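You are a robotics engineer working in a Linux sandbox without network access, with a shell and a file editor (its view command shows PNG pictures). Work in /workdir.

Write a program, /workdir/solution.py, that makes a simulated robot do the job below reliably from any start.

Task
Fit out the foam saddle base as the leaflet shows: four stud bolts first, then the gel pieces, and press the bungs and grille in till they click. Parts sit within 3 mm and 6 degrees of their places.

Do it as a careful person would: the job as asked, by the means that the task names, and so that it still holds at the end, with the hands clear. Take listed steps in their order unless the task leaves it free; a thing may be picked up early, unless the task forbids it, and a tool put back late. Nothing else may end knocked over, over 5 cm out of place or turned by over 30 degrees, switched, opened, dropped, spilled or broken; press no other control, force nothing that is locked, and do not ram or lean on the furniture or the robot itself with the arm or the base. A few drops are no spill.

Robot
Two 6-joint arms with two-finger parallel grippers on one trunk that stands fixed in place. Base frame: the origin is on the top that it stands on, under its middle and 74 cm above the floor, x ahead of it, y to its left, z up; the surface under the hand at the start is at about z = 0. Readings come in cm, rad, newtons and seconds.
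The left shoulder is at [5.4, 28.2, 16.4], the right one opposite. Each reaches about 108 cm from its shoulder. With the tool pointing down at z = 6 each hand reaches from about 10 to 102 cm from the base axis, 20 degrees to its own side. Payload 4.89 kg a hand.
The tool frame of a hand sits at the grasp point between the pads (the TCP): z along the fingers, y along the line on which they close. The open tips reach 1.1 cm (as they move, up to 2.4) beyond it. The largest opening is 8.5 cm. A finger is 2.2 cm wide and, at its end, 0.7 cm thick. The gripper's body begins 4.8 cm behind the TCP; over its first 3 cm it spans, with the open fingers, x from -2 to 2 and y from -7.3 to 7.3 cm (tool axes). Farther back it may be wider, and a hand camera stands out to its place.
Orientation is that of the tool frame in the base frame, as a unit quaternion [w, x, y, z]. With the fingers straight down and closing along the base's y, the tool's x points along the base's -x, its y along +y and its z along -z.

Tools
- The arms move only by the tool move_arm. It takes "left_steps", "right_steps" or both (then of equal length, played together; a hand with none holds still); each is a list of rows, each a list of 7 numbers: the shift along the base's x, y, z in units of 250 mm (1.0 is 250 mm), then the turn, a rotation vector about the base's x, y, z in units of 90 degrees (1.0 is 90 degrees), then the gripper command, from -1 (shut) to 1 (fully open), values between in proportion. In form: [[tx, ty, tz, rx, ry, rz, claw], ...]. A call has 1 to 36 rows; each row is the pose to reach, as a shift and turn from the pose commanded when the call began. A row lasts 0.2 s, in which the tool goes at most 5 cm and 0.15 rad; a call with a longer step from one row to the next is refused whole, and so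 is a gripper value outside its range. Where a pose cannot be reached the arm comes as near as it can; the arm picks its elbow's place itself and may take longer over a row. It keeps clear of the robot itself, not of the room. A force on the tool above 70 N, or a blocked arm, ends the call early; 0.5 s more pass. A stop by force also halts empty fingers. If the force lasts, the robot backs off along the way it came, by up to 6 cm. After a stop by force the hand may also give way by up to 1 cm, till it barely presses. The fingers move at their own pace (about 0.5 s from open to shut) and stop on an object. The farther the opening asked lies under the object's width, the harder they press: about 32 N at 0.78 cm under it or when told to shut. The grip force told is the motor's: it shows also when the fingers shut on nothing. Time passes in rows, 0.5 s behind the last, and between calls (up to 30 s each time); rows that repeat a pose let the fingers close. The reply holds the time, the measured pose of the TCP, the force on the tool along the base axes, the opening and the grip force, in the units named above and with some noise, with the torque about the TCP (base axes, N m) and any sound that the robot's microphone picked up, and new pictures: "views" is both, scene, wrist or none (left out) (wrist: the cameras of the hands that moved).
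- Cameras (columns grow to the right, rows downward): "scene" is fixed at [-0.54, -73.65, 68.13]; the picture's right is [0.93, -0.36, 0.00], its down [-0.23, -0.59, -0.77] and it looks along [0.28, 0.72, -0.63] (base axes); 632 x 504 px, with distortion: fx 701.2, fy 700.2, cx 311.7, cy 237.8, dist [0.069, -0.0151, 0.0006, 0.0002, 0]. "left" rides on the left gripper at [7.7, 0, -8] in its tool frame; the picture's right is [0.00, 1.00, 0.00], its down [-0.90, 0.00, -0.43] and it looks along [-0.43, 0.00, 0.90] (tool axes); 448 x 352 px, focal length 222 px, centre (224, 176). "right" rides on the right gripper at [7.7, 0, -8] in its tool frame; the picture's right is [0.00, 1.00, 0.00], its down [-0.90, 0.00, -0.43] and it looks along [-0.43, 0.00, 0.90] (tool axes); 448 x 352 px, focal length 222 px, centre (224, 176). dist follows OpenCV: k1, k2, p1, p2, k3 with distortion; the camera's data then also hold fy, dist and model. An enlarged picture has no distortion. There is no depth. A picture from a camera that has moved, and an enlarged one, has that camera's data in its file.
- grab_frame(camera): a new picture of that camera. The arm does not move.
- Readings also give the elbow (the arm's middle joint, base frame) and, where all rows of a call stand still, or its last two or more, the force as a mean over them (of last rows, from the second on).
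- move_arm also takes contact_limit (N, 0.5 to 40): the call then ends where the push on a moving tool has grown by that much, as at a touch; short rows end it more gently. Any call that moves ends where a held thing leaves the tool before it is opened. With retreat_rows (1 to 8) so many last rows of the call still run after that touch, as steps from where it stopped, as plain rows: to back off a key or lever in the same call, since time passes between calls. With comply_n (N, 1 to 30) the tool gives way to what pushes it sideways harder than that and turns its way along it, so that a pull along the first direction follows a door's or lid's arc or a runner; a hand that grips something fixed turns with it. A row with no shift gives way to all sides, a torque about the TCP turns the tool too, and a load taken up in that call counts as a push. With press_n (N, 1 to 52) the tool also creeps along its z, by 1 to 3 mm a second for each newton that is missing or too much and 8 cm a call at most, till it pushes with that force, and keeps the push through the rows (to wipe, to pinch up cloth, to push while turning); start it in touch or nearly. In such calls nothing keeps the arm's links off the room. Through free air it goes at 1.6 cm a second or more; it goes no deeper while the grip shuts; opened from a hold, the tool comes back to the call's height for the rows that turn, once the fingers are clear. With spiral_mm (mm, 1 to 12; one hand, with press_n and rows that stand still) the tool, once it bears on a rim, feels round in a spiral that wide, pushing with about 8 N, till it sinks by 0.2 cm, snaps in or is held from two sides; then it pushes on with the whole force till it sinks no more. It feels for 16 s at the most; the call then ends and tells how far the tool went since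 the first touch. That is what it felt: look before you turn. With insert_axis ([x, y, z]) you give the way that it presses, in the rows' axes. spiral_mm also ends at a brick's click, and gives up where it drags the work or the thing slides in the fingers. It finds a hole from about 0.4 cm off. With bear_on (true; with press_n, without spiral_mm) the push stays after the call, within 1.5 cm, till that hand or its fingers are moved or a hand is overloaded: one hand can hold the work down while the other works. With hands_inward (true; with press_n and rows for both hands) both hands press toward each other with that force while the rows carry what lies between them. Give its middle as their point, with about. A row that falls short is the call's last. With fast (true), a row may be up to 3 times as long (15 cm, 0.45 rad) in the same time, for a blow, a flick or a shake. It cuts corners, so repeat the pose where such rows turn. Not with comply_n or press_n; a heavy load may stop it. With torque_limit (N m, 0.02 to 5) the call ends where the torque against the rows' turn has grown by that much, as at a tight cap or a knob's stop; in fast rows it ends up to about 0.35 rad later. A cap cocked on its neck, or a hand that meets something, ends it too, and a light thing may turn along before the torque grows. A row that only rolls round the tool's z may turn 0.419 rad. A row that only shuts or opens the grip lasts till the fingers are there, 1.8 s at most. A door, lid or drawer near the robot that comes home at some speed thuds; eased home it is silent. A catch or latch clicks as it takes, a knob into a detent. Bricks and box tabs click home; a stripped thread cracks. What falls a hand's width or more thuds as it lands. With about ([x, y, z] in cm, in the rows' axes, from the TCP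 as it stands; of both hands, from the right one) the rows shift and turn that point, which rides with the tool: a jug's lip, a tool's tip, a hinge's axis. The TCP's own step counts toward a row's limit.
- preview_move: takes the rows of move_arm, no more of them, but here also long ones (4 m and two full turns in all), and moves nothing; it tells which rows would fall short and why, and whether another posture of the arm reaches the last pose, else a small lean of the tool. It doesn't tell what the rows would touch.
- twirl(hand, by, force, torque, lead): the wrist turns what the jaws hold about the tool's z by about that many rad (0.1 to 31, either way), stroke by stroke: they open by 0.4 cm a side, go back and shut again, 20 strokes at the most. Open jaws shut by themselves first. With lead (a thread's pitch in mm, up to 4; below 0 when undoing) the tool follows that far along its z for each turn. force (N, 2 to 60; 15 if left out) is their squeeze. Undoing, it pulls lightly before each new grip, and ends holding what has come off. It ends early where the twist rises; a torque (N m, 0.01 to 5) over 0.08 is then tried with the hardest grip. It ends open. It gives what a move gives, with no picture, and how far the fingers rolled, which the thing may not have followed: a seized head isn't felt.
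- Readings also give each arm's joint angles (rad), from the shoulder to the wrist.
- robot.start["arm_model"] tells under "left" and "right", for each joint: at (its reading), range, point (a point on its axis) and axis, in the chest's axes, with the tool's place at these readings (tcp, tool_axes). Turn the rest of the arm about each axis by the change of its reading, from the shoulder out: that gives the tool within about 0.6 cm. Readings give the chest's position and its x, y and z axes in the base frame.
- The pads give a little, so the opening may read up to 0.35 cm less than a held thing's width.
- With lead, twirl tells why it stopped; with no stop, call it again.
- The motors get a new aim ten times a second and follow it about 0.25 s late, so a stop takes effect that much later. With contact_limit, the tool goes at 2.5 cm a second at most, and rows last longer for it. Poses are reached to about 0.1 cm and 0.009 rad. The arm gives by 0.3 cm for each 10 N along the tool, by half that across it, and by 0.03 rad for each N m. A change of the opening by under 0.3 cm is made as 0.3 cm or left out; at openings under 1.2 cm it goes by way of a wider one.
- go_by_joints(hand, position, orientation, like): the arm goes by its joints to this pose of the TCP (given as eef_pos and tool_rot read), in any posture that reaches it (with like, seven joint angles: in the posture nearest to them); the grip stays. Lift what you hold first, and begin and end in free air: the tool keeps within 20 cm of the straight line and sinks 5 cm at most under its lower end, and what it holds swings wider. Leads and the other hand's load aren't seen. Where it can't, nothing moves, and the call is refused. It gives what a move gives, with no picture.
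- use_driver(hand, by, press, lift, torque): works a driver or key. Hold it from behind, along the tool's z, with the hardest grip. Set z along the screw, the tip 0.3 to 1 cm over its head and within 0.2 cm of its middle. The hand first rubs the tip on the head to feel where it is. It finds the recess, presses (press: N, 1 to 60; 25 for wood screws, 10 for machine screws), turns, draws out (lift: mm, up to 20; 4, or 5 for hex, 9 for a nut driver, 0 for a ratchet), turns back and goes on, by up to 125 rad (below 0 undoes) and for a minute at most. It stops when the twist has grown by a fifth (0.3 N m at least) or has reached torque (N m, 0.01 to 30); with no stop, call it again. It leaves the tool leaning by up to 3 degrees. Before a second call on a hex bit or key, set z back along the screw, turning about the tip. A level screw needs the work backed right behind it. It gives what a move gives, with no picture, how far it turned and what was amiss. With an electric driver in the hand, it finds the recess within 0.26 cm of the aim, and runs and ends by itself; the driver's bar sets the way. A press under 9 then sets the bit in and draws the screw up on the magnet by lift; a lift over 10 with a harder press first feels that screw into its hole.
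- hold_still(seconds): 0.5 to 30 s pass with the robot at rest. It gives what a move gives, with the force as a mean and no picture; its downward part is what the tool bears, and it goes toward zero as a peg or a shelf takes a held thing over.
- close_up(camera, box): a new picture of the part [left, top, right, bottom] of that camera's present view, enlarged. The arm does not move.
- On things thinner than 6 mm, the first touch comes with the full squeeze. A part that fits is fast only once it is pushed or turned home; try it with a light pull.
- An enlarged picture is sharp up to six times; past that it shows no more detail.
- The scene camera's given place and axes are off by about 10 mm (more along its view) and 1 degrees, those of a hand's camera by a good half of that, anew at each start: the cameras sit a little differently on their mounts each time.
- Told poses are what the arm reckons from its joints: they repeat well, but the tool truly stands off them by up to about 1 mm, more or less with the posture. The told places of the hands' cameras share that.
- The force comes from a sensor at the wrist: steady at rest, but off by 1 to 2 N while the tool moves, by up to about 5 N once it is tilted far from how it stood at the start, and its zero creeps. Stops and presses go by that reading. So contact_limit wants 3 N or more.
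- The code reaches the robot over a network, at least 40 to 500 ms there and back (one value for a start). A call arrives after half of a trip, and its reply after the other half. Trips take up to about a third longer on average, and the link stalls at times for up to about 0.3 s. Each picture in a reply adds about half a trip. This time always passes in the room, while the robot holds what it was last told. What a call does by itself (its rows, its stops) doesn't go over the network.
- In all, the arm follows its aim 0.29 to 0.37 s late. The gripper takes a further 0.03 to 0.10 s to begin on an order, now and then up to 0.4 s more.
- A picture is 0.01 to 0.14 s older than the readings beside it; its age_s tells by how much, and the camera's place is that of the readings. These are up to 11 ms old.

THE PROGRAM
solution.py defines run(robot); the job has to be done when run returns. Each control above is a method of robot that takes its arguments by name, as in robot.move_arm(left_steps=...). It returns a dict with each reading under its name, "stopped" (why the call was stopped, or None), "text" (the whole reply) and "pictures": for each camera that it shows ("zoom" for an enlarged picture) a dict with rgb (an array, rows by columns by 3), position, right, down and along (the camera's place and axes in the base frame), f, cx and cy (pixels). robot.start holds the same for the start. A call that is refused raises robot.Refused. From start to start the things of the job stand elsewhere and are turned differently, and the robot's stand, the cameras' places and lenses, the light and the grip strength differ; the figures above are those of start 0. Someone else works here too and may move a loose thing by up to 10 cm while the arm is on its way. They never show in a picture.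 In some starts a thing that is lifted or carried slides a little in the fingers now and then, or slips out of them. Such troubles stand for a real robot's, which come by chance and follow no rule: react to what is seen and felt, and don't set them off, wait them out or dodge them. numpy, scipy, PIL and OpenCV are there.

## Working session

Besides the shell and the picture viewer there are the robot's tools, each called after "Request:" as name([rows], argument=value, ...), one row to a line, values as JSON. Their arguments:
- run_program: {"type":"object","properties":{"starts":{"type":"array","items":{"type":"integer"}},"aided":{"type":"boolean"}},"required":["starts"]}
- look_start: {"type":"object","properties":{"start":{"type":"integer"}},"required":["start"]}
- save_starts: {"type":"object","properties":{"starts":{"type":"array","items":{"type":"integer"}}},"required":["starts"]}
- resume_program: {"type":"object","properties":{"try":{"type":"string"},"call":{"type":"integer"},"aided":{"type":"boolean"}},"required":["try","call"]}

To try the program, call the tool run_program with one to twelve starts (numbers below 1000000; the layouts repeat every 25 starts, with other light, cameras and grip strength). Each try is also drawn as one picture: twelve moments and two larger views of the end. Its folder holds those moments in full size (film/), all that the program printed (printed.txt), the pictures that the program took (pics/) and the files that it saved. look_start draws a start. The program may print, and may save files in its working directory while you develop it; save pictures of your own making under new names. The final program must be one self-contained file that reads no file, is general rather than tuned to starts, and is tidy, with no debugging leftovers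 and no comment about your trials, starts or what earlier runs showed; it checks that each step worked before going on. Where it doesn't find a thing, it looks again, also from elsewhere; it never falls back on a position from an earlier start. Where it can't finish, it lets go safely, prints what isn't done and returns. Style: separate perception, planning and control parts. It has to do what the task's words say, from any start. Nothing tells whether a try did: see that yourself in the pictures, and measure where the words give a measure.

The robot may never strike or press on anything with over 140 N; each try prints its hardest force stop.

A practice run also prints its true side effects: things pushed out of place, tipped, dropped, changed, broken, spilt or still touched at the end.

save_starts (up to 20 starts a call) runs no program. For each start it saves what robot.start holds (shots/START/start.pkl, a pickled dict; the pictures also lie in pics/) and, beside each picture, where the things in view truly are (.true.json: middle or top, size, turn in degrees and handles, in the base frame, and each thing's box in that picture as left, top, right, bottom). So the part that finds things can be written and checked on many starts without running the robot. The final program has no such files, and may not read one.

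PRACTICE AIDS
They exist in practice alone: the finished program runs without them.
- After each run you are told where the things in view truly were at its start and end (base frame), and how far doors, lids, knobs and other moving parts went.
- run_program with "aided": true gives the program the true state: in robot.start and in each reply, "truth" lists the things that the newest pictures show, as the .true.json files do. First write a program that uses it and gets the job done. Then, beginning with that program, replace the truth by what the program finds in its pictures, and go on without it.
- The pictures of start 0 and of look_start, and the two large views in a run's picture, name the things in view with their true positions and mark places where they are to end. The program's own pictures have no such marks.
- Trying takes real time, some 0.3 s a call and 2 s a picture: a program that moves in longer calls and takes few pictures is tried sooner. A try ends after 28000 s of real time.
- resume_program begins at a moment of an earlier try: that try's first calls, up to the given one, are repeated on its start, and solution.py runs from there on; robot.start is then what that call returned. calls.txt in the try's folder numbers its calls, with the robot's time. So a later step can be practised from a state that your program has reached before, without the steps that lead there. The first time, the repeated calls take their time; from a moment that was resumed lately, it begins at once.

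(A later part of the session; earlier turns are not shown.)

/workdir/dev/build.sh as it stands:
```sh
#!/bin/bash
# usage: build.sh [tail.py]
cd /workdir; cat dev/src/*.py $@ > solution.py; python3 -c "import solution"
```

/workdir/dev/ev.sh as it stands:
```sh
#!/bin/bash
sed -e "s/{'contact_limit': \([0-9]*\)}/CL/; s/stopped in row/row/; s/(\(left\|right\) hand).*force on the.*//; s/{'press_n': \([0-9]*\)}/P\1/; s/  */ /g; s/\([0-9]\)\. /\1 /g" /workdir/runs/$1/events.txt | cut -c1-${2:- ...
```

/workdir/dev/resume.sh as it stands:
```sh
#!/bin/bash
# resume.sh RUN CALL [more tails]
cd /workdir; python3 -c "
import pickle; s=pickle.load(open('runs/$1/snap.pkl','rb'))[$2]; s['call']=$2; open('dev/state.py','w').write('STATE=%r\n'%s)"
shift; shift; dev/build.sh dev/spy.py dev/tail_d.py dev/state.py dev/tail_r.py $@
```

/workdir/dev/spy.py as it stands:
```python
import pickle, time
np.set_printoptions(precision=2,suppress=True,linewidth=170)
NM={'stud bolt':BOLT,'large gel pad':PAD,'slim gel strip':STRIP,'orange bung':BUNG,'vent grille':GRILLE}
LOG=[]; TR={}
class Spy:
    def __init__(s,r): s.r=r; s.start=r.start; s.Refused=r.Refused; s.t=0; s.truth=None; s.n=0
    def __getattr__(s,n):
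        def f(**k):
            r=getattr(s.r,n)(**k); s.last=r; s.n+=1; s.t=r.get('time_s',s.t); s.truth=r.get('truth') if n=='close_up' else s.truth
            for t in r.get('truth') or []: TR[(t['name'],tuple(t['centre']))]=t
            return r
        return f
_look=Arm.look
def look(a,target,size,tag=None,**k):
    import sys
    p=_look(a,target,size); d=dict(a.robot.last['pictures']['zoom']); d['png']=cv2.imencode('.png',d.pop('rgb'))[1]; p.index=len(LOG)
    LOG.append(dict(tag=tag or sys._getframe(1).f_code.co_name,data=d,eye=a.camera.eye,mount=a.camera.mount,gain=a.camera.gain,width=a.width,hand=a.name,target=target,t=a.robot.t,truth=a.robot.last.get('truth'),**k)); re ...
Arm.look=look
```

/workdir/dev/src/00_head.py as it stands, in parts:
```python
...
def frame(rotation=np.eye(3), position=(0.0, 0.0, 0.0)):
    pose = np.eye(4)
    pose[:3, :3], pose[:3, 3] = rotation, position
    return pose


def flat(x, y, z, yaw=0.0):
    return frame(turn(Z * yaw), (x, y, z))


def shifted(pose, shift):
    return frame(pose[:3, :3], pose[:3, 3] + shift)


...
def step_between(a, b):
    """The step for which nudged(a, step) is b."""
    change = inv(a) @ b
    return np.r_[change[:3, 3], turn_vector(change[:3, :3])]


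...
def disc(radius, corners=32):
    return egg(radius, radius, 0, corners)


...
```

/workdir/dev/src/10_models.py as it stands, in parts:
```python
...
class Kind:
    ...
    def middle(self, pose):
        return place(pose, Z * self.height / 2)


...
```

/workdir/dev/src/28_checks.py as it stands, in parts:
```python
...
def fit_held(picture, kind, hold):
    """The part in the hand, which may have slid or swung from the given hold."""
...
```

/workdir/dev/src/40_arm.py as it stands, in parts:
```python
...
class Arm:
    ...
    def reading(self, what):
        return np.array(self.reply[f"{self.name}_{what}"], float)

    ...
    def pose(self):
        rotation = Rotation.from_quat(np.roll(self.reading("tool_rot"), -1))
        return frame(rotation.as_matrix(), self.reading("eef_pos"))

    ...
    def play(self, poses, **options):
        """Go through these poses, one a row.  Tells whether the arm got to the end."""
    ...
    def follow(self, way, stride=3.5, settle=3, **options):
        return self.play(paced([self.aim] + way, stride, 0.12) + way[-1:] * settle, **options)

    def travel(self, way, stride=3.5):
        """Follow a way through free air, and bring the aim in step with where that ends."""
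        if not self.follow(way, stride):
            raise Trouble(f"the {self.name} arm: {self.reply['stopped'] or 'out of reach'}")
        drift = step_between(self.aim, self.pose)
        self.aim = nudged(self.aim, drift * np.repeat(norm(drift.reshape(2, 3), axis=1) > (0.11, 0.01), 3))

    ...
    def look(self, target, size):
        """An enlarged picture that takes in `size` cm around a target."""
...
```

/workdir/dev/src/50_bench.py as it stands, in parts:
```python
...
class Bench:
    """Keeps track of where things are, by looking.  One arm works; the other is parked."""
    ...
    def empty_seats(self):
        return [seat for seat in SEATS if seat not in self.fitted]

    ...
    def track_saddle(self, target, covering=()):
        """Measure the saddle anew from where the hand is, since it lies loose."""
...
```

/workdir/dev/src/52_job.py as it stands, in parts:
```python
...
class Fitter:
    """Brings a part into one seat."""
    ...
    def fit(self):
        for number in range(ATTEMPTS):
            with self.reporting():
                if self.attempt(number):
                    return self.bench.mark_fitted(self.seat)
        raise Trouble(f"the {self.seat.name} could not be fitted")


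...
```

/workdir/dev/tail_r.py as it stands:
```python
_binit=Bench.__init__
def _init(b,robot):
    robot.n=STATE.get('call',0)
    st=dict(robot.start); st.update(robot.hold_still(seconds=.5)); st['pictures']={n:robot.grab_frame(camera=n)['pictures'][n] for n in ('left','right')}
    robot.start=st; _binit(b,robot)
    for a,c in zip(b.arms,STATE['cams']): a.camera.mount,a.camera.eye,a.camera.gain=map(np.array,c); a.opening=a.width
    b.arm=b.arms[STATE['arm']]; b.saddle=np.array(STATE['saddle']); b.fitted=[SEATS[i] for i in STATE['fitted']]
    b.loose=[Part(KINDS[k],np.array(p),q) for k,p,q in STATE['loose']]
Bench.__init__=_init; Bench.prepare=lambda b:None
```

```bash
cd /workdir; for s in 144 145; do echo "#### $s"; dev/ev.sh 024_start$s 130 | sed -n '/== front bung/,/== vent/p' | grep -v stock | head -70; done
```

```text
#### 144
 532.3 71 == front bung
 532.3 71 -- call 308
 539.9 73 examine left [38.8 24.5 2 ] tilt 0 q0.89 err[-0.16 -0.05 -0.03] tilt0
 548.1 74 pick w2.37 lean0 cost0.00 
 556.4 75 held q0.87 [-0.01 -0.07 0 ] [-0.3 0.2 -0.2] err[-0.14 -0 0 ] tilt1
 569.5 77 held q0.87 [ 0.04 -0.08 0.03] [-0.7 0.4 -0.1] err[-0.1 0.05 -0.04] tilt0
 575.1 77 play CL dz2.37 z10.50 [3 2 5.] row 12 
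 580.1 77 play CL dz2.24 z10.37 [2 2 4.] row 12 
 582.3 78 held q0.92 [ 0.12 -0.1 -0.3 ] [ 1.5 -17.4 -0 ] err[-0.1 0.09 0.09] tilt15
 589.6 79 play CL dz2.47 z10.15 [2 4 2.] row 13 
 594.5 79 play CL dz2.52 z10.20 [4 2 2.] row 12 
 599.5 79 play CL dz2.48 z10.16 [1 1 1.] row 12 
 604.5 79 play CL dz2.55 z10.23 [-0 1 2.] row 12 
 609.5 79 play CL dz2.54 z10.22 [0 0 1.] row 12 
 614.6 79 play CL dz2.49 z10.17 [4 2 2.] row 13 
 619.6 79 play CL dz2.46 z10.14 [ 1 -0 2.] row 13 
 622.0 80 held q0.87 [ 0.2 -0.08 -0.47] [ 0.2 -53.1 0 ] err[-0.13 0.03 0.04] tilt53
 622.0 81 !! insert the part has slid too far in the fingers
 622.0 82 held q0.80 [ 0.43 -0.09 -0.31] [ -0.2 -47.2 -0 ] err[-0.04 0.21 0.33] tilt53
 633.0 82 play CL dz0.42 z4.34 [ 0 -1 0.] row 12 
 637.0 82 set down [ 39.7 -19.1 2.8] 22
 647.8 85 -- call 370
 656.4 87 examine left [ 40.3 -19.1 2 ] tilt 0 q0.92 err[-0.09 -0.05 -0.04] tilt0
 664.6 88 pick w2.37 lean0 cost0.00 
 671.8 89 held q0.88 [ 0.07 -0.07 0.01] [ 0.2 0.2 -0.5] err[-0.17 -0.01 -0.04] tilt1
 684.9 91 held q0.87 [ 0 -0.08 0.04] [-0.6 0.4 -0.8] err[-0.14 0.01 -0.03] tilt0
 690.9 91 play CL dz2.14 z10.31 [-0 2 2.] row 14 
 696.0 91 play CL dz2.55 z10.72 [-0 1 2.] row 12 
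 697.9 92 held q0.95 [ 0 -0.08 -0.12] [ 0.2 -25.6 0.4] err[-0.06 0.04 0.06] tilt26
 704.6 93 play CL dz2.66 z10.44 [1 3 4.] row 11 
 709.4 93 play CL dz2.62 z10.40 [1 1 1.] row 11 
 714.2 93 play CL dz2.65 z10.43 [0 1 2.] row 11 
 719.0 93 play CL dz2.58 z10.36 [0 1 1.] row 11 
 724.1 93 play CL dz2.42 z10.20 [1 2 1.] row 13 
 729.3 93 play CL dz2.38 z10.16 [4 1 2.] row 13 
 734.3 93 play CL dz2.37 z10.15 [ 2 -1 4.] row 12 
 736.9 94 held q0.61 [-0.24 -0.03 -0.26] [ 0.1 -0.5 0.1] err[-0.17 -0.19 -0.27] tilt55
 743.6 95 play CL dz2.16 z10.03 [0 1 1.] row 14 
 749.2 95 play CL dz2.06 z9.93 [ 0 -1 2.] row 14 
 754.8 95 play CL dz2.02 z9.89 [0 0 1.] row 14 
 760.4 95 play CL dz2.17 z10.04 [ 0 0 -0.] row 14 
 766.0 95 play CL dz2.12 z9.99 [0 1 2.] row 14 
 771.7 95 play CL dz2.03 z9.90 [2 0 2.] row 15 
 777.5 95 play CL dz2.03 z9.90 [3 0 2.] row 15 
 783.1 95 play CL dz2.04 z9.91 [3 0 2.] row 14 
 788.7 95 play CL dz2.01 z9.88 [ 0 -0 1.] row 14 
 788.7 95 !! insert the part goes in without a click
 788.7 96 held q0.81 [ 0.05 -0.05 -0.38] [ -0.2 -35.3 0.3] err[-0.1 0.09 -0.05] tilt43
 804.3 96 set down [ 39.6 -19.1 2.5] 10
 814.9 99 -- call 451
 826.0 101 examine left [38.3 13.9 1.9] tilt 1 q0.81 err[-0.12 -0.07 -0.08] tilt0
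 834.5 102 pick w2.37 lean0 cost0.00 
 844.1 103 held q0.85 [-0 -0.07 0 ] [-0.3 0.2 -0.1] err[-0.12 -0.05 -0.04] tilt1
 857.0 105 held q0.82 [ 0.03 -0.08 0.06] [-0.5 0.5 -0.5] err[-0.07 -0.02 -0.05] tilt0
 862.6 105 play CL dz2.52 z10.75 [1 3 2.] row 12 
 867.4 105 play CL dz2.57 z10.80 [2 1 2.] row 11 
 869.4 106 held q0.96 [-0.04 -0.08 -0.11] [ 0.6 -23 0.6] err[-0.06 0.03 0 ] tilt23
 876.1 107 play CL dz2.66 z10.55 [0 5 2.] row 10 
 880.8 107 play CL dz2.66 z10.55 [3 0 2.] row 11 
 885.8 107 play CL dz2.56 z10.45 [1 1 0.] row 12 
 890.8 107 play CL dz2.52 z10.41 [1 1 0.] row 12 
 895.9 107 play CL dz2.44 z10.33 [0 1 1.] row 13 
 901.2 107 play CL dz2.32 z10.21 [ 3 -0 1.] row 14 
 906.6 107 play CL dz2.24 z10.13 [ 2 -0 2.] row 13 
 909.2 108 held q0.62 [-0.36 -0.01 -0.32] [-0 0.2 0 ] err[-0.18 -0.22 -0.35] tilt54
 916.1 109 play CL dz2.08 z9.93 [0 1 2.] row 14 
 921.7 109 play CL dz2.07 z9.92 [ 1 -1 2.] row 14 
 927.4 109 play CL dz2.03 z9.88 [0 0 1.] row 15 
 933.0 109 play CL dz2.05 z9.90 [-0 2 2.] row 14 
 938.4 109 play CL dz2.27 z10.12 [0 2 2.] row 13 
#### 145
 618.9 75 == front bung
 618.9 75 -- call 330
 627.2 77 examine left [36.5 17.1 2 ] tilt 0 q0.88 err[ 0.03 0.12 -0.02] tilt0
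 636.6 78 pick w2.35 lean0 cost0.00 
 645.0 79 held q0.90 [-0.05 0.14 -0 ] [-0.9 0.1 -0.3] err[ 0.03 0.14 -0.1 ] tilt2
 659.5 81 held q0.80 [0.02 0.17 0.04] [ 1.4 0.4 -0.5] err[ 0.05 0.07 -0.08] tilt1
 665.7 81 play CL dz2.49 z10.65 [ 0 -1 2.] row 13 
 671.1 81 play CL dz2.49 z10.65 [ 0 -0 2.] row 13 
 673.2 82 held q0.59 [-0.02 0.09 -0.04] [ 0.4 0.1 -0.1] err[ 0.02 0.06 -0.15] tilt10
 680.2 83 play CL dz2.53 z10.62 [ 1 -1 2.] row 12 
 685.5 83 play CL dz2.58 z10.67 [ 0 -1 2.] row 12 
 690.7 83 play CL dz2.52 z10.61 [ 1 -0 1.] row 12 
 696.1 83 play CL dz2.40 z10.49 [-0 -1 2.] row 13 
 701.6 83 play CL dz2.35 z10.44 [ 1 -2 2.] row 13 
 707.6 83 play CL dz2.03 z10.12 [0 0 2.] row 15 
 713.3 83 play CL dz2.28 z10.37 [ 0 -2 2.] row 13 
 715.6 84 held q0.54 [-0.03 0.13 -0.14] [ 1.6 17.4 1.1] err[ 0.03 0.04 -0.14] tilt19
 723.2 85 play CL dz2.65 z10.51 [-0 0 1.] row 12 
 728.3 85 play CL dz2.73 z10.59 [-1 0 1.] row 11 
 733.4 85 play CL dz2.63 z10.49 [-1 1 1.] row 11 
 738.6 85 play CL dz2.62 z10.48 [0 0 4.] row 12 
 744.1 85 play CL dz2.35 z10.21 [-1 -2 1.] row 13 
 749.5 85 play CL dz2.47 z10.33 [ 1 -0 2.] row 12 
 754.6 85 play CL dz2.70 z10.56 [3 0 2.] row 11 
 759.7 85 play CL dz2.59 z10.45 [0 0 1.] row 11 
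 765.0 85 play CL dz2.56 z10.42 [0 0 0.] row 12 
 767.5 86 held q0.61 [-0.05 0.15 -0.37] [ 1 21.5 -0.8] err[ 0.03 0.09 -0.05] tilt22
 774.9 87 play CL dz2.76 z10.35 [-1 -0 2.] row 11 
 779.9 87 play CL dz2.68 z10.27 [-0 0 1.] row 11 
 785.1 87 play CL dz2.64 z10.23 [0 2 3.] row 12 
 790.2 87 play CL dz2.57 z10.16 [-1 -0 2.] row 11 
 795.4 87 play CL dz2.59 z10.18 [-0 0 3.] row 12 
 800.7 87 play CL dz2.62 z10.21 [0 0 1.] row 12 
 805.9 87 play CL dz2.61 z10.20 [0 1 1.] row 12 
 811.0 87 play CL dz2.60 z10.19 [0 0 2.] row 12 
 816.1 87 play CL dz2.62 z10.21 [0 1 1.] row 11 
 821.2 87 play CL dz2.62 z10.21 [0 2 2.] row 11 
 821.2 87 !! insert the part does not go in
 821.2 88 held q0.67 [-0.19 0.15 0.04] [ 0.3 21.2 -0.1] err[-0.06 0.05 -0.1 ] tilt1
 837.9 88 set down [ 39.8 -18.8 2 ] 0
 849.7 91 -- call 434
 860.2 93 examine left [39.8 22.2 2 ] tilt 0 q0.82 err[ 0.06 0.14 -0.03] tilt0
 869.3 94 pick w2.35 lean0 cost0.00 
 877.8 95 held q0.91 [-0.05 0.14 -0.01] [-0.8 -0 -0.2] err[-0.03 0.1 -0.05] tilt2
 892.2 97 held q0.84 [0.01 0.16 0.01] [ 1.4 0.3 -0.2] err[ 0.06 0.1 -0.01] tilt0
 898.3 97 play CL dz2.54 z10.63 [0 0 0.] row 12 
 903.6 97 play CL dz2.59 z10.68 [ 1 -0 1.] row 12 
 905.7 98 held q0.66 [-0.03 0.1 -0.04] [ 0.1 5.2 -0.9] err[ 0.01 0.06 -0.14] tilt9
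 912.8 99 play CL dz2.59 z10.63 [-0 0 2.] row 12 
 918.0 99 play CL dz2.61 z10.65 [-1 -1 2.] row 12 
 923.3 99 play CL dz2.55 z10.59 [ 0 -1 1.] row 12 
 928.6 99 play CL dz2.47 z10.51 [-0 -0 1.] row 13 
 934.0 99 play CL dz2.45 z10.49 [ 3 -3 2.] row 13 
 939.1 99 play CL dz2.69 z10.73 [ 0 -0 1.] row 11 
 944.2 99 play CL dz2.65 z10.69 [ 2 -0 1.] row 11 
 946.4 100 held q0.56 [ 0.04 0.15 -0.24] [ 0.9 24 -1.8] err[ 0.08 0.13 -0.01] tilt23
 954.1 101 play CL dz2.53 z10.20 [ 2 -1 1.] row 12 
 959.0 101 play CL dz2.85 z10.52 [-1 1 0.] row 10 
 964.0 101 play CL dz2.67 z10.34 [-2 -0 1.] row 11 
 969.2 101 play CL dz2.60 z10.27 [-1 -0 2.] row 12 
 974.4 101 play CL dz2.51 z10.18 [-1 0 1.] row 12 
 979.7 101 play CL dz2.53 z10.20 [ 2 -2 1.] row 13 
 984.8 101 play CL dz2.73 z10.40 [-0 1 0.] row 11 
 989.8 101 play CL dz2.70 z10.37 [-0 1 1.] row 11 
 994.8 101 play CL dz2.70 z10.37 [-0 1 1.] row 11 
 997.5 102 held q0.65 [-0.09 0.14 -0.21] [ 0.6 23.6 -1.4] err[ 0.01 0.06 -0.17] tilt25
1005.1 103 play CL dz2.72 z10.37 [-1 1 1.] row 11 
1010.1 103 play CL dz2.70 z10.35 [-1 1 1.] row 11 
1015.1 103 play CL dz2.63 z10.28 [0 0 1.] row 11 
1020.3 103 play CL dz2.55 z10.20 [-1 -1 2.] row 12 
```

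```bash
cd /workdir; ls runs | tr '\n' ' '; for d in runs/020*; do echo "## $d"; head -60 $d/printed.txt; done
```

```text
002_start1 004_start0 005_start11 006_start1 007_start1 007_start13 007_start17 007_start23 008_start11 008_start6 009_start11 009_start6 010_start11 010_start6 011_start1 011_start13 011_start17 011_start23 011_start43 011_start5 011_start59 011_start7 012_start0 013_start0 013_start2 013_start3 013_start4 014_start4 015_start2 016_start0 016_start13 016_start17 016_start2 016_start3 016_start4 017_start0 017_start1 017_start13 017_start18 017_start23 017_start4 018_start18 019_start105 019_start106 019_start107 019_start108 019_start109 019_start110 019_start111 019_start112 019_start114 019_start115 019_start116 019_start18 020_start107 021_start105 021_start119 021_start120 021_start121 022_start107 022_start120 022_start121 022_start18 022_start3 022_start4 023_start122 023_start124 023_start127 023_start128 024_start130 024_start132 024_start136 024_start139 024_start142 024_start144 024_start145 024_start146 024_start147 024_start149 024_start152 024_start153 ## runs/020_start107
short 0.01 h 1.45 [0.2 0.1 0.4] w 2.31 clicks 0
1 h 1.04 [-0.1 -0.1  0.3] w 2.31 clicks 0
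0.8 h 0.95 [-1.1  0.6  3.9] w 2.31 clicks 0
0.6 h 0.95 [-1.5  1.2  8.1] w 2.31 clicks 0
0.4 h 0.94 [-2.7  2.2 12.3] w 2.31 clicks 0
0.2 h 0.51 [-0.8  0.   7.2] w 2.31 clicks 0
0.1 h 0.48 [-0.8  0.8  8. ] w 2.31 clicks 0
0.3 h 0.48 [0.  0.  3.5] w 2.31 clicks 0
0.5 h 0.55 [ 0.4 -0.1 -0.8] w 2.31 clicks 0
0.7 h 0.77 [0.  0.8 1. ] w 2.31 clicks 0
0.9 h 0.90 [ 0.3  0.2 -0.1] w 2.31 clicks 0
1.1 h 1.08 [-0.2  0.4 -0.1] w 2.31 clicks 0
1.4 h 1.38 [-0.4  0.  -0.2] w 2.31 clicks 0
slide [-0.12  0.11 -0.01 -0.01  0.01  0.01]
touch h 0.53 [ 0.5 -0.4 -0.5] w 2.31 clicks 0
P10 h 0.40 [-2.4  2.1  9.7] w 2.31 clicks 0
P15 h -0.03 [-3.6  2.8 15.6] w 2.31 clicks 1
P2 h -0.03 [ 0.  -0.2  0.7] w 2.31 clicks 1
short 0.15 h 1.41 [0.4 0.5 1.2] w 2.31 clicks 1
touch h 0.88 [-0.1  0.3  1.4] w 2.31 clicks 1
P10 h 0.87 [-1.2  3.1 10.8] w 2.31 clicks 1
P15 h 0.33 [-1.7  7.9 12.8] w 2.31 clicks 1
P20 h 0.05 [-3.   9.3 20.1] w 2.31 clicks 2
P2 h 0.05 [0.2 4.9 2.7] w 2.31 clicks 2
t 807 cpu 4 pics 13 previews [0, 22]
```

```bash
cd /workdir; for s in 152 153 142 146 147 149 130 132 136 139; do echo "#### $s"; dev/ev.sh 024_start$s 130 | sed -n '/== front bung/,/== vent/p' | grep -v 'stock\|examine\|pick\|call' | head -16; done
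```

```text
#### 152
 613.7 83 == front bung
 639.4 87 held q0.79 [ 0.01 -0.02 0.05] [0.1 0 0.1] err[ 0.12 0.02 -0.03] tilt0
 653.1 89 held q0.84 [ 0.02 -0.02 0.03] [-0.7 0.3 -0.4] err[ 0.15 -0.01 -0.02] tilt0
 659.7 89 play CL dz1.77 z9.96 [ 1 -0 2.] row 16 
 666.2 90 seated True err[ 0.13 0.01 -0 ] tilt0
 677.5 90 play CL dz1.82 z10.52 [0 0 3.] row 10 
 680.0 90 == rear bung
 703.6 94 held q0.84 [ 0.01 -0.02 0.04] [-0 0.2 -0.4] err[ 0.13 -0.08 -0.04] tilt0
 716.9 96 held q0.84 [ 0.02 -0.02 0.03] [-0.3 0 -0.3] err[ 0.13 -0 -0.01] tilt0
 723.3 96 play CL dz1.81 z9.92 [1 0 2.] row 15 
 729.9 97 seated True err[ 0.18 0 -0 ] tilt1
 741.2 97 play CL dz1.80 z10.50 [1 0 3.] row 10 
 743.6 97 == vent grille
#### 153
 558.0 73 == front bung
 582.3 77 held q0.86 [ 0.07 -0.02 0.05] [ 0 0.5 -0.4] err[-0.11 -0.05 -0.02] tilt1
 595.1 79 held q0.86 [-0 -0.02 0.03] [-0.7 0.4 1.1] err[-0.13 -0.01 -0.03] tilt0
 601.3 79 play CL dz1.81 z9.95 [-0 1 1.] row 16 
 607.5 80 seated True err[-0.1 -0.02 -0 ] tilt0
 618.3 80 play CL dz1.77 z10.47 [-1 0 1.] row 10 
 620.7 80 == rear bung
 654.0 84 held q0.91 [ 0.04 -0.02 -0.03] [-0.3 0.3 0 ] err[-0.16 -0.05 -0.04] tilt0
 666.6 86 held q0.89 [ 0 -0.02 0.04] [-0.4 0.4 -0 ] err[-0.08 -0.04 -0.03] tilt0
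 672.3 86 play CL dz2.44 z10.58 [1 2 6.] row 13 
 677.5 86 play CL dz2.09 z10.23 [0 0 1.] row 14 
 679.6 87 held q0.94 [ 0 -0.02 -0.22] [ -0.4 -32.2 0 ] err[-0.1 0.04 0.01] tilt38
 686.4 88 play CL dz2.75 z10.29 [ 1 1 -0.] row 10 
 691.2 88 play CL dz2.64 z10.18 [ 1 0 -1.] row 11 
 696.0 88 play CL dz2.66 z10.20 [ 1 0 -0.] row 11 
 700.7 88 play CL dz2.69 z10.23 [ 1 0 -0.] row 11 
#### 142
 578.7 80 == front bung
 601.8 84 held q0.91 [ 0 0.02 -0.01] [-0.1 -0.3 0.2] err[-0.12 0.03 -0.01] tilt1
 614.6 86 held q0.93 [0.02 0.03 0.01] [-0 0.2 -0 ] err[-0.13 0.08 -0.05] tilt0
 620.9 86 play CL dz1.77 z9.91 [ 0 -0 2.] row 16 
 627.0 87 seated True err[-0.08 0.08 0 ] tilt0
 637.9 87 play CL dz1.81 z10.51 [ 0 -1 2.] row 10 
 640.2 87 == rear bung
 661.1 91 held q0.92 [-0 0.02 0 ] [-0.9 -0.1 -0.8] err[-0.1 0.12 -0.03] tilt2
 673.5 93 held q0.91 [ 0.05 0.03 -0 ] [-0.2 0.1 -0.1] err[-0.07 0.06 -0.02] tilt0
 679.6 93 play CL dz1.79 z9.94 [-0 -1 2.] row 16 
 685.6 94 seated True err[-0.11 0.06 0.01] tilt0
 696.3 94 play CL dz1.80 z10.51 [ 0 -0 2.] row 10 
 698.6 94 == vent grille
#### 146
 703.4 75 == front bung
 731.1 79 held q0.90 [ 0.01 -0.06 0.02] [ 0.9 -0 -0.8] err[-0.12 -0.06 -0.02] tilt1
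 746.6 81 held q0.82 [ 0.01 -0.06 0.03] [-0.5 0.2 -0.4] err[-0.02 -0.06 -0 ] tilt0
 753.3 81 play CL dz2.39 z10.54 [2 3 2.] row 13 
 759.0 81 play CL dz2.22 z10.37 [3 0 1.] row 13 
 761.5 82 held q0.65 [ 0.09 -0.04 -0.46] [ 0.6 -28 -0.3] err[ 0.03 -0.01 0.07] tilt29
 761.5 83 !! insert the part has slid too far in the fingers
 761.5 84 held q0.65 [ 0.14 -0.05 0.05] [ 0.2 -29.6 2.8] err[ 0.02 -0.01 0.1 ] tilt29
 774.6 84 play CL dz0.25 z4.16 [-1 2 2.] row 15 
 779.2 84 set down [ 39.9 -19.1 2.3] 1
 824.2 91 held q0.84 [-0.02 -0.06 0.01] [ 0.9 -0.1 -0.6] err[-0.06 -0.13 0 ] tilt1
 839.7 93 held q0.83 [-0.01 -0.07 0.04] [-0.2 0.1 -0.2] err[-0.06 -0.07 0.01] tilt0
 846.9 93 play CL dz1.79 z9.92 [-1 4 2.] row 16 
 854.2 94 seated True err[-0.04 -0.08 -0 ] tilt2
 866.7 94 play CL dz1.79 z10.49 [-0 0 1.] row 10 
 869.4 94 == rear bung
#### 147
 537.4 79 == front bung
 560.9 83 held q0.87 [0.04 0.06 0.03] [-0 0.3 -0 ] err[ 0.06 0 -0.06] tilt1
 573.4 85 held q0.79 [0.02 0.07 0.04] [ 0 0.4 -0.3] err[ 0.03 0.05 -0.03] tilt1
 579.6 85 play CL dz1.75 z9.95 [0 0 1.] row 16 
 585.6 86 seated True err[ 0.05 0.03 -0 ] tilt0
 596.8 86 play CL dz1.81 z10.51 [-1 -0 2.] row 10 
 599.1 86 == rear bung
 622.0 90 held q0.88 [0.01 0.06 0.01] [-0.5 0 0.4] err[ 0 0.12 -0.07] tilt0
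 634.1 92 held q0.87 [-0.04 0.06 0.01] [ 0.3 0.2 -0.1] err[ 0.01 0.06 -0.03] tilt0
 640.2 92 play CL dz1.78 z9.96 [-1 0 1.] row 16 
 646.2 93 seated True err[ 0.1 0.02 -0 ] tilt0
 657.5 93 play CL dz1.82 z10.52 [-0 -0 1.] row 10 
 659.7 93 == vent grille
#### 149
 621.3 71 == front bung
 652.3 75 held q0.89 [-0.01 0.07 0.01] [0.1 0.2 0.2] err[-0.12 -0.07 -0.02] tilt0
 668.2 77 held q0.88 [0.08 0.07 0.03] [ 0.1 0.4 -0.3] err[-0.06 -0.04 -0.08] tilt0
 675.7 77 play CL dz1.81 z9.92 [ 0 -0 1.] row 17 
 683.0 78 seated True err[-0.04 -0 -0 ] tilt0
 696.6 78 play CL dz1.78 z10.48 [-0 1 1.] row 11 
 699.2 78 == rear bung
 725.2 82 held q0.86 [-0.04 0.07 0 ] [-0.5 0 -0.4] err[-0.12 0 -0.07] tilt1
 740.9 84 held q0.91 [0.06 0.08 0.02] [ 0.6 0.3 -0.2] err[-0.05 -0.01 -0 ] tilt0
 748.3 84 play CL dz1.81 z9.91 [ 2 -0 1.] row 16 
 756.0 85 seated True err[-0.07 -0.08 -0.01] tilt1
 769.1 85 play CL dz1.79 z10.48 [-0 1 2.] row 10 
 771.8 85 == vent grille
#### 130
 595.4 77 == front bung
 621.6 81 held q0.93 [ 0.01 -0.04 -0 ] [ 0.1 0.1 -0.1] err[-0.15 -0.02 -0.13] tilt1
 636.0 83 held q0.88 [-0.01 -0.04 0.02] [-0.7 0.4 0.1] err[-0.16 -0.06 -0.06] tilt0
 643.0 83 play CL dz1.75 z9.92 [0 0 1.] row 17 
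 649.9 84 seated True err[-0.02 0.01 -0 ] tilt0
 662.4 84 play CL dz1.77 z10.47 [-0 1 2.] row 10 
 664.9 84 == rear bung
 691.7 88 held q0.92 [-0.04 -0.04 -0.01] [-0.1 0.1 0.1] err[-0.14 -0.08 -0.12] tilt1
 706.1 90 held q0.84 [ 0.05 -0.05 0.03] [-0.4 0.4 -0.2] err[-0.1 -0.04 -0.06] tilt0
 712.9 90 play CL dz1.81 z9.93 [-0 1 1.] row 16 
 719.8 91 seated True err[-0.13 -0.05 -0.01] tilt0
 732.1 91 play CL dz1.78 z10.48 [0 0 2.] row 10 
 734.6 91 == vent grille
#### 132
 577.5 71 == front bung
 602.9 75 held q0.85 [ 0 -0.06 0.02] [-0.2 0.1 -0.2] err[-0.03 -0.06 -0.07] tilt0
 617.3 77 held q0.87 [-0.03 -0.07 -0.01] [-0.5 0.1 -0.1] err[-0.01 -0.05 -0.04] tilt0
 624.0 77 play CL dz1.80 z9.95 [-1 -0 1.] row 16 
 631.2 78 seated True err[ 0.05 -0.08 -0 ] tilt0
 643.4 78 play CL dz1.78 z10.48 [ 1 -2 2.] row 10 
 645.9 78 == rear bung
 673.3 82 held q0.83 [ 0.01 -0.06 0.02] [ 0.2 -0.2 -1.1] err[ 0.06 -0.03 -0.01] tilt12
 687.4 84 held q0.89 [-0.04 -0.05 -0.02] [ 0 0.2 -0.7] err[-0.04 -0.04 -0 ] tilt0
 694.2 84 play CL dz1.82 z10.03 [-0 -1 1.] row 16 
 701.4 85 seated True err[-0.01 -0.06 -0 ] tilt0
 713.4 85 play CL dz1.76 z10.46 [-0 -0 1.] row 10 
 715.9 85 == vent grille
#### 136
 597.0 77 == front bung
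 621.9 81 held q0.92 [-0.02 -0.01 -0.04] [-0 -0.2 -0 ] err[-0.01 0.02 -0.09] tilt1
 636.4 83 held q0.92 [ 0.09 -0.01 0.01] [ 0.2 0.2 -0.2] err[-0.08 -0.04 -0.07] tilt0
 643.4 83 play CL dz1.78 z9.96 [-0 0 1.] row 16 
 650.4 84 seated True err[-0.02 -0.09 0 ] tilt0
 662.6 84 play CL dz1.80 z10.50 [-0 1 2.] row 10 
 665.1 84 == rear bung
 689.9 88 held q0.88 [-0 -0.01 -0.01] [ 0.1 0.1 -0.3] err[-0.06 -0.01 -0.06] tilt1
 704.1 90 held q0.93 [-0.03 -0.02 0 ] [0 0.1 0.5] err[-0.07 -0.07 -0.02] tilt0
 711.1 90 play CL dz1.75 z9.91 [-1 0 1.] row 16 
 718.0 91 seated True err[-0.05 0.01 0 ] tilt0
 730.2 91 play CL dz1.77 z10.48 [-0 0 3.] row 10 
 732.7 91 == vent grille
#### 139
 570.5 79 == front bung
 595.5 83 held q0.82 [-0.02 0.08 0.08] [ 0.2 0.7 -0.3] err[-0.05 0.08 -0.01] tilt1
 608.5 85 held q0.89 [0.02 0.09 0.02] [ 0.2 0.4 -0.9] err[-0.02 0.06 -0.05] tilt1
 615.0 85 play CL dz1.75 z9.93 [-0 1 1.] row 17 
 621.4 86 seated True err[-0.06 0.07 -0 ] tilt0
 632.6 86 play CL dz1.79 z10.49 [-1 1 2.] row 10 
 635.0 86 == rear bung
 657.3 89 !! play the part slipped out of the fingers
 694.6 96 held q0.93 [-0.02 0.07 0 ] [-0.5 0 -0.1] err[-0.06 0.04 -0.05] tilt2
 707.4 98 held q0.86 [0.04 0.08 0.03] [0.6 0.3 0.3] err[-0.02 0.06 0.01] tilt0
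 713.8 98 play CL dz1.78 z9.89 [0 0 2.] row 16 
 720.0 99 seated True err[ 0.03 0.08 -0.01] tilt0
 731.2 99 play CL dz1.79 z10.48 [-0 0 2.] row 10 
 733.6 99 == vent grille
```

```bash
cd /workdir; for d in runs/019* runs/017*; do s=$(basename $d); echo "#### $s"; dev/ev.sh $s 110 | sed -n '/== front bung/,/== vent/p' | grep -v 'stock\|examine\|pick\|call' | head -12 | cut -c8-; done 2>/dev/null | head -150
```

```text
#### 019_start105
#### 019_start106
71 == front bung
75 held q0.89 [-0.01 0.06 0 ] [-0.8 -0.1 0.5] err[-0.03 0.13 -0.01] tilt0
76 play CL dz0.40 z10.41 [ 0 -0 0.] row 7 
77 seated True err[-0.03 0.11 -0.9 ] tilt1
77 play CL dz0.85 z11.07 [ 0 -0 0.] row 17 
77 play P10 dz-0.21 z10.86 [-2 2 10.] 
77 play P20 dz-0.60 z10.47 [-4 3 20.] heard: snap
77 == rear bung
81 held q0.90 [-0.03 0.06 0.04] [-0.2 0.1 -1 ] err[-0.12 0.15 -0.01] tilt0
82 play CL dz0.52 z10.51 [ 1 -0 0.] row 6 
83 seated True err[-0.05 0.23 -0.4 ] tilt25
83 play CL dz1.00 z11.23 [ 0 -0 1.] row 16 
#### 019_start107
71 == front bung
75 held q0.81 [-0.03 -0.09 0.04] [0.7 0.3 0.4] err[-0.07 -0.1 -0.01] tilt1
76 play CL dz0.60 z10.61 [0 0 0.] row 7 
77 seated False err[-6.45 -4.77 5.5 ] tilt66
78 seated False err[-6.43 -4.81 5.5 ] tilt66
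85 held q0.88 [ 0.02 -0.08 0.01] [ 0.9 -0 0.1] err[ 0.02 -0.12 -0.03] tilt12
86 play CL dz0.32 z10.51 [-0 1 1.] row 6 
87 seated True err[-0.1 -0.11 -0.6 ] tilt62
87 play CL dz1.42 z11.64 [0 0 2.] row 14 
87 play P10 dz-0.02 z11.62 [-2 1 11.] 
87 play P20 dz-0.04 z11.60 [-4 3 20.] 
87 play P32 dz-0.05 z11.59 [-4 2 32.] 
#### 019_start108
79 == front bung
83 held q0.79 [ 0.04 -0.09 0.06] [-0.4 0.3 0.1] err[-0.06 -0.14 0.03] tilt0
84 play CL dz0.54 z10.54 [1 0 1.] row 7 
85 seated True err[-0.07 -0.24 -0.5 ] tilt25
85 play CL dz1.05 z11.27 [1 0 1.] row 16 
85 play P10 dz-0.02 z11.25 [-2 -0 10.] 
85 play P20 dz-0.03 z11.24 [-5 2 20.] 
85 play P32 dz-0.06 z11.21 [-4 2 30.] 
85 play CL dz0.97 z11.19 [0 0 2.] row 16 
85 play P10 dz-0.20 z10.99 [-1 3 9.] 
85 play P20 dz-0.27 z10.92 [-4 3 20.] 
85 play P32 dz-0.71 z10.48 [-6 2 32.] heard: snap
#### 019_start109
71 == front bung
75 held q0.89 [-0.02 0.03 0.01] [-0.2 0 -0.3] err[-0.05 0.1 -0 ] tilt1
77 seated True err[-0.04 0.12 -0.9 ] tilt5
77 play CL dz0.88 z11.10 [ 0 -1 -0.] row 17 
77 play P10 dz-0.26 z10.84 [-2 1 9.] 
77 play P20 dz-0.65 z10.45 [-4 2 18.] heard: snap
77 == rear bung
81 held q0.91 [-0.01 0.03 -0.02] [-0.1 0.1 0.6] err[-0 0.05 -0.14] tilt1
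83 seated True err[-0.04 0.13 -0.9 ] tilt3
83 play CL dz0.85 z11.07 [ 0 -1 0.] row 17 
83 play P10 dz-0.22 z10.85 [-2 0 10.] 
83 play P20 dz-0.61 z10.46 [-4 4 20.] heard: snap
#### 019_start110
71 == front bung
75 held q0.93 [-0.02 0 -0.02] [-0.1 0.3 -0.8] err[ 0.13 0.03 -0.11] tilt1
77 seated True err[ 0.06 0.08 -0.9 ] tilt4
77 play CL dz0.91 z11.13 [-0 0 2.] row 17 
77 play P10 dz-0.20 z10.93 [-2 2 9.] 
77 play P20 dz-0.69 z10.44 [-4 3 21.] heard: snap
77 == rear bung
81 held q0.94 [ 0.02 -0.01 0.03] [-0.2 0.4 -0.3] err[ 0.06 -0.08 -0.06] tilt1
82 play CL dz0.39 z10.38 [-0 -0 0.] row 7 
83 seated True err[ 0.05 0.01 -0.9 ] tilt1
83 play CL dz0.84 z11.07 [ 0 -0 0.] row 17 
83 play P10 dz-0.19 z10.88 [-2 1 10.] 
#### 019_start111
71 == front bung
75 held q0.82 [-0.02 0.02 0.06] [ 0.1 0.4 -0.1] err[ 0.1 0.02 -0.03] tilt2
76 play CL dz0.50 z10.49 [ 0 -1 1.] row 7 
77 seated False err[ 6.17 -0.36 -1.4 ] tilt92
78 seated False err[ 6.18 -0.35 -1.4 ] tilt92
85 held q0.87 [-0.01 0.04 -0 ] [ 0.1 -0.2 0.1] err[0.08 0.02 0.01] tilt92
85 set down [ 40 -19 2.5] 19
92 held q0.79 [-0 0.03 0.05] [-0.2 0.1 -0.2] err[0.09 0.03 0.01] tilt179
94 seated True err[-0.03 -0.05 0 ] tilt180
94 play CL dz0.28 z10.50 [-0 -0 1.] row 19 
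94 play P10 dz0.00 z10.50 [-2 -2 10.] 
94 play P20 dz-0.01 z10.49 [-5 -4 22.] 
#### 019_start112
76 == front bung
80 held q0.89 [-0.03 -0.01 0.03] [0.3 0.1 0.3] err[ 0.06 0.06 -0.06] tilt1
81 play CL dz0.47 z10.46 [-1 0 0.] row 7 
82 seated True err[ 0.06 -0.04 -0.9 ] tilt1
82 play CL dz0.84 z11.06 [-0 -1 1.] row 17 
82 play P10 dz-0.19 z10.87 [-2 -3 11.] 
82 play P20 dz-0.62 z10.44 [-4 -4 21.] heard: snap
82 == rear bung
86 held q0.79 [-0.09 -0.01 0.05] [-0.2 0.4 0.4] err[ 0.03 -0.01 0.04] tilt11
88 seated True err[ 0.04 0.02 -0.89] tilt5
88 play CL dz0.89 z11.12 [-1 -0 1.] row 16 
88 play P10 dz-0.20 z10.92 [-2 -2 9.] 
#### 019_start114
73 == front bung
77 held q0.93 [0.04 0.12 0.01] [-0.8 0.1 -0.8] err[-0.03 0.08 -0.07] tilt2
78 play CL dz0.58 z10.59 [ 1 -1 1.] row 7 
79 seated True err[-0.2 0.2 -0.9] tilt7
79 play CL dz0.92 z11.14 [ 1 -0 2.] row 17 
79 play P10 dz-0.22 z10.92 [-2 0 9.] 
79 play P20 dz-0.70 z10.44 [-4 2 21.] heard: snap
79 == rear bung
83 held q0.92 [-0.02 0.12 0.01] [-0.5 0.1 -0.7] err[-0.09 0.1 -0.1 ] tilt1
84 play CL dz0.42 z10.42 [ 2 -1 0.] row 7 
85 seated True err[-0.12 0.13 -0.6 ] tilt121
85 play CL dz1.39 z11.61 [ 1 -0 2.] row 14 
#### 019_start115
71 == front bung
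75 held q0.88 [-0.05 -0.09 0.01] [ 0.4 0.2 -0.1] err[ 0.09 -0.13 -0.08] tilt0
76 play CL dz0.37 z10.37 [-1 0 1.] row 8 
77 seated True err[ 0.11 -0.05 -0.9 ] tilt1
77 play CL dz1.02 z11.24 [-0 0 2.] row 16 
77 play P10 dz-0.20 z11.04 [-2 2 9.] 
77 play P20 dz-0.68 z10.56 [-5 4 20.] heard: snap
77 == rear bung
81 held q0.87 [-0.02 -0.1 -0.02] [ 0.2 0 -0.4] err[ 0.04 -0.08 -0.08] tilt1
82 play CL dz0.42 z10.40 [-0 1 1.] row 7 
83 seated True err[ 0.09 0.04 -0.5 ] tilt28
83 play CL dz1.21 z11.43 [-1 0 2.] row 15 
#### 019_start116
71 == front bung
75 held q0.90 [ 0.02 -0.03 0.03] [ 0.2 -0.2 -0.2] err[0.06 0.04 0.04] tilt0
76 play CL dz0.48 z10.47 [-1 -0 0.] row 7 
77 seated True err[ 0.04 0.06 -0.9 ] tilt1
77 play CL dz0.85 z11.07 [-1 -1 1.] row 16 
77 play P10 dz-0.16 z10.91 [-3 2 10.] 
77 play P20 dz-0.59 z10.48 [-6 4 20.] heard: snap
77 == rear bung
81 held q0.84 [ 0.02 -0.04 0.02] [-0.1 -0.1 -0.7] err[0.08 0.06 0.05] tilt0
82 play CL dz0.57 z10.55 [-1 -0 1.] row 7 
83 seated False err[ 1.1 1.55 -0.99] tilt180
84 seated False err[ 1.07 1.55 -1 ] tilt180
#### 019_start18
76 == front bung
80 held q0.82 [ 0.01 -0.09 0.54] [ 0.1 0.9 -0.2] err[ 0.01 -0.05 -0.03] tilt0
81 play CL dz0.91 z11.03 [-0 -0 1.] row 6 
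82 seated True err[-0.01 -0.14 -0.5 ] tilt36
82 play CL dz1.21 z11.43 [-0 -0 1.] row 15 
82 play P10 dz-0.03 z11.40 [-2 1 8.] 
82 play P20 dz-0.06 z11.37 [-4 3 19.] 
82 play P32 dz-0.08 z11.35 [-6 3 31.] 
82 play CL dz1.14 z11.36 [-0 -0 1.] row 14 
82 play P10 dz-0.01 z11.35 [-2 1 10.] 
82 play P20 dz-0.03 z11.33 [-5 4 23.] 
82 play P32 dz-0.04 z11.32 [-6 2 31.] 
#### 017_start0
71 == front bung
75 held q0.90 [-0.07 0.02 -0.05] [-0.4 -0.2 0.3] err[ 0.04 0.1 -0.1 ] tilt1
76 play CL dz0.45 z10.45 [-1 0 -0.] row 7 
76 play CL dz0.49 z10.49 [-1 0 -0.] row 7 
77 held q0.92 [-0.07 0.02 -0.05] [-0.4 -0.1 0.3] err[ 0.01 0.06 -0.04] tilt1
```

```bash
cd /workdir; sed -i 's/b.saddle=np.array(STATE\[.saddle.\]);/b.board=b.saddle=np.array(STATE["saddle"]);/' dev/tail_r.py; grep -c b.board dev/tail_r.py
cat > dev/tail_e.py <<'E'
class Done(Exception): pass
def _peck(self,homes,short):
    arm=self.arm; home=homes[0]; R=home[:3,:3]; b=self.bench
    def FM(): return np.r_[arm.reading('wrist_force'),arm.reading('moment')*100]
    def at(o,h): return shifted(home,R@(o[0],o[1],0)+Z*h)
    def show(t,base):
        d=FM()-base; F,M=R.T@d[:3],R.T@d[3:]; L=self.hold[2,3]; M=M-np.cross(Z*L,F)
        print(t,'xy',(R.T@(arm.pose-home)[:3,3])[:2],'h %.2f'%(arm.pose[2,3]-home[2,3]),'F',F.round(1),'M',M.round(1),'at',(np.array([-M[1],M[0]])/F[2]).round(1),arm.clicks)
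    def check():
        arm.travel([at((0,0),2.5)],1); s0=b.saddle
        h=fit_held(arm.look(self.kind.middle(arm.pose@self.hold),5),self.kind,self.hold)
        b.track_saddle(home[:3,3]-Z*.6,h.solids)
        print(' slide',step_between(self.hold,inv(arm.pose)@h.pose),'seat moved',R.T@((b.saddle-s0)@self.seat.pose)[:3,3])
    arm.travel([at((0,0),1.4)],1); check()
    for o in [(0,0),*disc(.08,4),*disc(.16,4),(.3,0),(0,0)]:
        arm.travel([at(o,1.4)],1); arm.play([arm.aim]*4); base=FM()
        arm.follow([at(o,.7)],.35,settle=3); arm.play([arm.aim]*4); show(np.array(o,float),base)
        arm.travel([at(o,1.4)],1)
    check()
    for o in disc(.15,4):
        arm.travel([at(o,1.4)],1); arm.play([arm.aim]*4); base=FM()
        arm.follow([at(o,.7)],.35,settle=3); arm.play([arm.aim]*4); show(np.array(o,float),base)
        p=at(o,.7); c=self.hold[:3,3]*(1,1,0)
        arm.follow([p@frame(position=c)@flat(0,0,0,a)@frame(position=-c) for a in (.3,-.3,0)],settle=3); arm.play([arm.aim]*4); show('   twisted',base)
        arm.travel([at(o,1.4)],1)
        check()
    print(arm.reply['text'][:600])
    raise Done
Fitter.peck=_peck
Fitter.set_down=lambda s,g:None
def _run(robot):
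    b=Bench(robot)
    with suppress(Done): Fitter(b,b.empty_seats[0]).fit()
E
dev/resume.sh 024_start144 308 dev/tail_e.py
```

```text
1
```

Request:
resume_program(try="024_start144", call=308, aided=true)

```text
start 144: the program ran to its end; ended at 752 s after 128 calls; force stops 0; side effects: gel bung1 is still touched; picture: runs/025_start144/film.png
truly, at the start (base frame, cm): stud bolt middle [17.6, 15.0, 2.4], turned 68.0 degrees; stud bolt middle [16.8, 25.8, 2.4], turned 46.0 degrees; stud bolt middle [29.0, 19.0, 3.6], turned -90.0 degrees; stud bolt middle [29.0, 24.0, 3.6], turned -90.0 degrees; large gel pad middle [16.7, -11.9, 1.5], turned -69.0 degrees; large gel pad middle [22.3, -28.1, 2.0], turned -154.0 degrees; slim gel strip middle [40.9, -14.7, 2.0], turned 3.0 degrees; slim gel strip middle [37.9, -28.0, 2.0], turned 125.0 degrees; orange bung middle [38.4, 14.0, 2.0], turned -66.0 degrees; orange bung middle [39.0, 24.5, 2.0], turned -36.0 degrees; vent grille middle [47.2, 15.7, 2.0], turned 43.0 degrees; gel leaflet middle [63.1, -0.4, 13.3], turned -89.0 degrees; foam saddle base middle [36.2, 0.0, 5.2], turned -90.0 degrees; yellow cloth middle [37.6, 48.2, 1.8], its own corners [[26.0, 44.4, 0.1], [35.1, 47.7, 0.1], [49.4, 57.6, 0.1], [38.7, 43.6, 5.5]], 21% lying open; gel work board middle [35.5, 0.0, 2.3], turned -90.0 degrees
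truly, at the end (base frame, cm): stud bolt middle [45.7, -0.2, 4.0], turned 108.0 degrees; stud bolt middle [41.6, -0.2, 4.0], turned 102.0 degrees; large gel pad middle [28.5, 5.2, 7.3], turned -91.0 degrees; large gel pad middle [28.3, -5.1, 7.3], turned -91.0 degrees; slim gel strip middle [36.0, 3.6, 7.3], turned 64.0 degrees; slim gel strip middle [35.9, -3.8, 7.3], turned -65.0 degrees; orange bung middle [38.4, 14.0, 2.0], turned -66.0 degrees; orange bung middle [45.8, -0.3, 9.8], turned -145.0 degrees; vent grille middle [47.2, 15.7, 2.0], turned 43.0 degrees; foam saddle base middle [35.9, -0.1, 5.2], turned -91.0 degrees; gel work board middle [35.5, 0.0, 2.3], turned -90.0 degrees; gel leaflet middle [63.1, -0.4, 13.3], turned -89.0 degrees
  1. ] at [-0.7  1.6] 0
[-0.08  0.  ] xy [-0.05 -0.04] h 0.87 F [ 1.3 -1.7 -4.4] M [-15.4  -7.1  -0.9] at [-1.6  3.5] 0
[-0.   -0.08] xy [-0.04 -0.06] h 0.73 F [ 0.3  1.4 -2.4] M [ 8.9 -2.1 -0. ] at [-0.9 -3.7] 0
[0.16 0.  ] xy [ 0.08 -0.08] h 0.75 F [-0.9 -0.2 -1.9] M [-1.6 -4.4 -0.9] at [-2.3  0.9] 0
[0.   0.16] xy [-0.03  0.12] h 0.95 F [ 0.3 -1.  -5.4] M [-4.6 -5.1  0.1] at [-1.   0.9] 0
[-0.16  0.  ] xy [-0.21  0.  ] h 0.94 F [ 0.2 -0.4 -5.1] M [ 4.1 -2.9 -1. ] at [-0.6 -0.8] 0
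[-0.   -0.16] xy [-0.03 -0.1 ] h 0.82 F [ 2.1  1.2 -2.7] M [  0.9 -11.2  -0.9] at [-4.1 -0.3] 0
[0.3 0. ] xy [ 0.24 -0.07] h 0.95 F [-0.  -0.6 -5.3] M [ 3.7  2.4 -1.1] at [ 0.4 -0.7] 0
[0. 0.] xy [-0.06 -0.03] h 0.73 F [-0.8 -0.2 -2.5] M [-6.4  7.3 -2. ] at [2.9 2.6] 0
 slide [ 0.08  0.23  0.    0.01  0.01 -0.01] seat moved [-0.28 -0.04  0.  ]
[0.15 0.  ] xy [ 0.04 -0.04] h 0.85 F [-1.  -0.4 -3.8] M [ 3.3 11.3 -1.1] at [ 3.  -0.9] 0
   twisted xy [ 0.07 -0.  ] h 0.76 F [ 0.1  0.4 -0.6] M [ 4.8 -2.4 -1. ] at [-4.  -7.9] 0
 slide [ 0.1   0.22  0.01  0.    0.01 -0.01] seat moved [ 0.17  0.03 -0.  ]
[0.   0.15] xy [-0.01  0.09] h 0.89 F [ 0.8 -0.6 -4.3] M [ 5.1 -4.7 -0. ] at [-1.1 -1.2] 0
   twisted xy [-0.04  0.12] h 0.74 F [ 0.4  0.5 -0.1] M [ 1.8 -5.   0. ] at [-45.7 -16.6] 0
 slide [ 0.08  0.22  0.02  0.01  0.01 -0.01] seat moved [-0.15  0.14 -0.  ]
[-0.15  0.  ] xy [-0.19 -0.06] h 0.91 F [ 0.2 -0.8 -5. ] M [ 5.5 -4.5  1. ] at [-0.9 -1.1] 0
   twisted xy [-0.19  0.  ] h 0.75 F [ 1.5  2.  -0.8] M [-2.5  0.3  0. ] at [0.4 3. ] 0
 slide [ 0.08  0.22  0.01  0.    0.01 -0.01] seat moved [-0.1  -0.12  0.  ]
[-0.   -0.15] xy [-0.08 -0.09] h 0.88 F [-1.   0.5 -3.9] M [ 6.9  0.3 -1. ] at [ 0.1 -1.8] 0
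   twisted xy [-0.02 -0.15] h 0.76 F [ 1.2  2.4 -0.6] M [2.7 3.9 0.9] at [ 6.1 -4.3] 0
 slide [ 0.09  0.2   0.01  0.    0.01 -0.01] seat moved [ 0.15 -0.14  0.  ]
time_s: 751.1
left_eef_pos: [45.92, -0.2, 12.46]
left_tool_rot: [-0.004, 0.867, 0.498, -0.003]
left_wrist_force: [0.5, 0.2, -0.4]
left_mean force: [0.33, 0.37, -0.22]
left_moment: [-0.06, 0.06, 0.04]
left_width: 2.33
left_gripper_force: 24.7
left_joint angles: [0.579, 0.312, 0.0, 1.796, 2.098, 1.567, -1.52]
left_elbow: [16.59, 34.29, 56.8]
right_eef_pos: [-4.42, -86.85, 31.99]
right_tool_rot: [0.005, 0.867, 0.498, 0.0]
right_wrist_force: [0.3, -0.1, -0.1]
right_mean force: [0.43, -0.01, 0.08]
right_moment: [0.02, 0.04, -0.01]
right_width: 0.0
right_gripper_force: 17.5
right_joint angles: [-2.1
t 751 cpu 4 pics 18 previews [0, 4]
```

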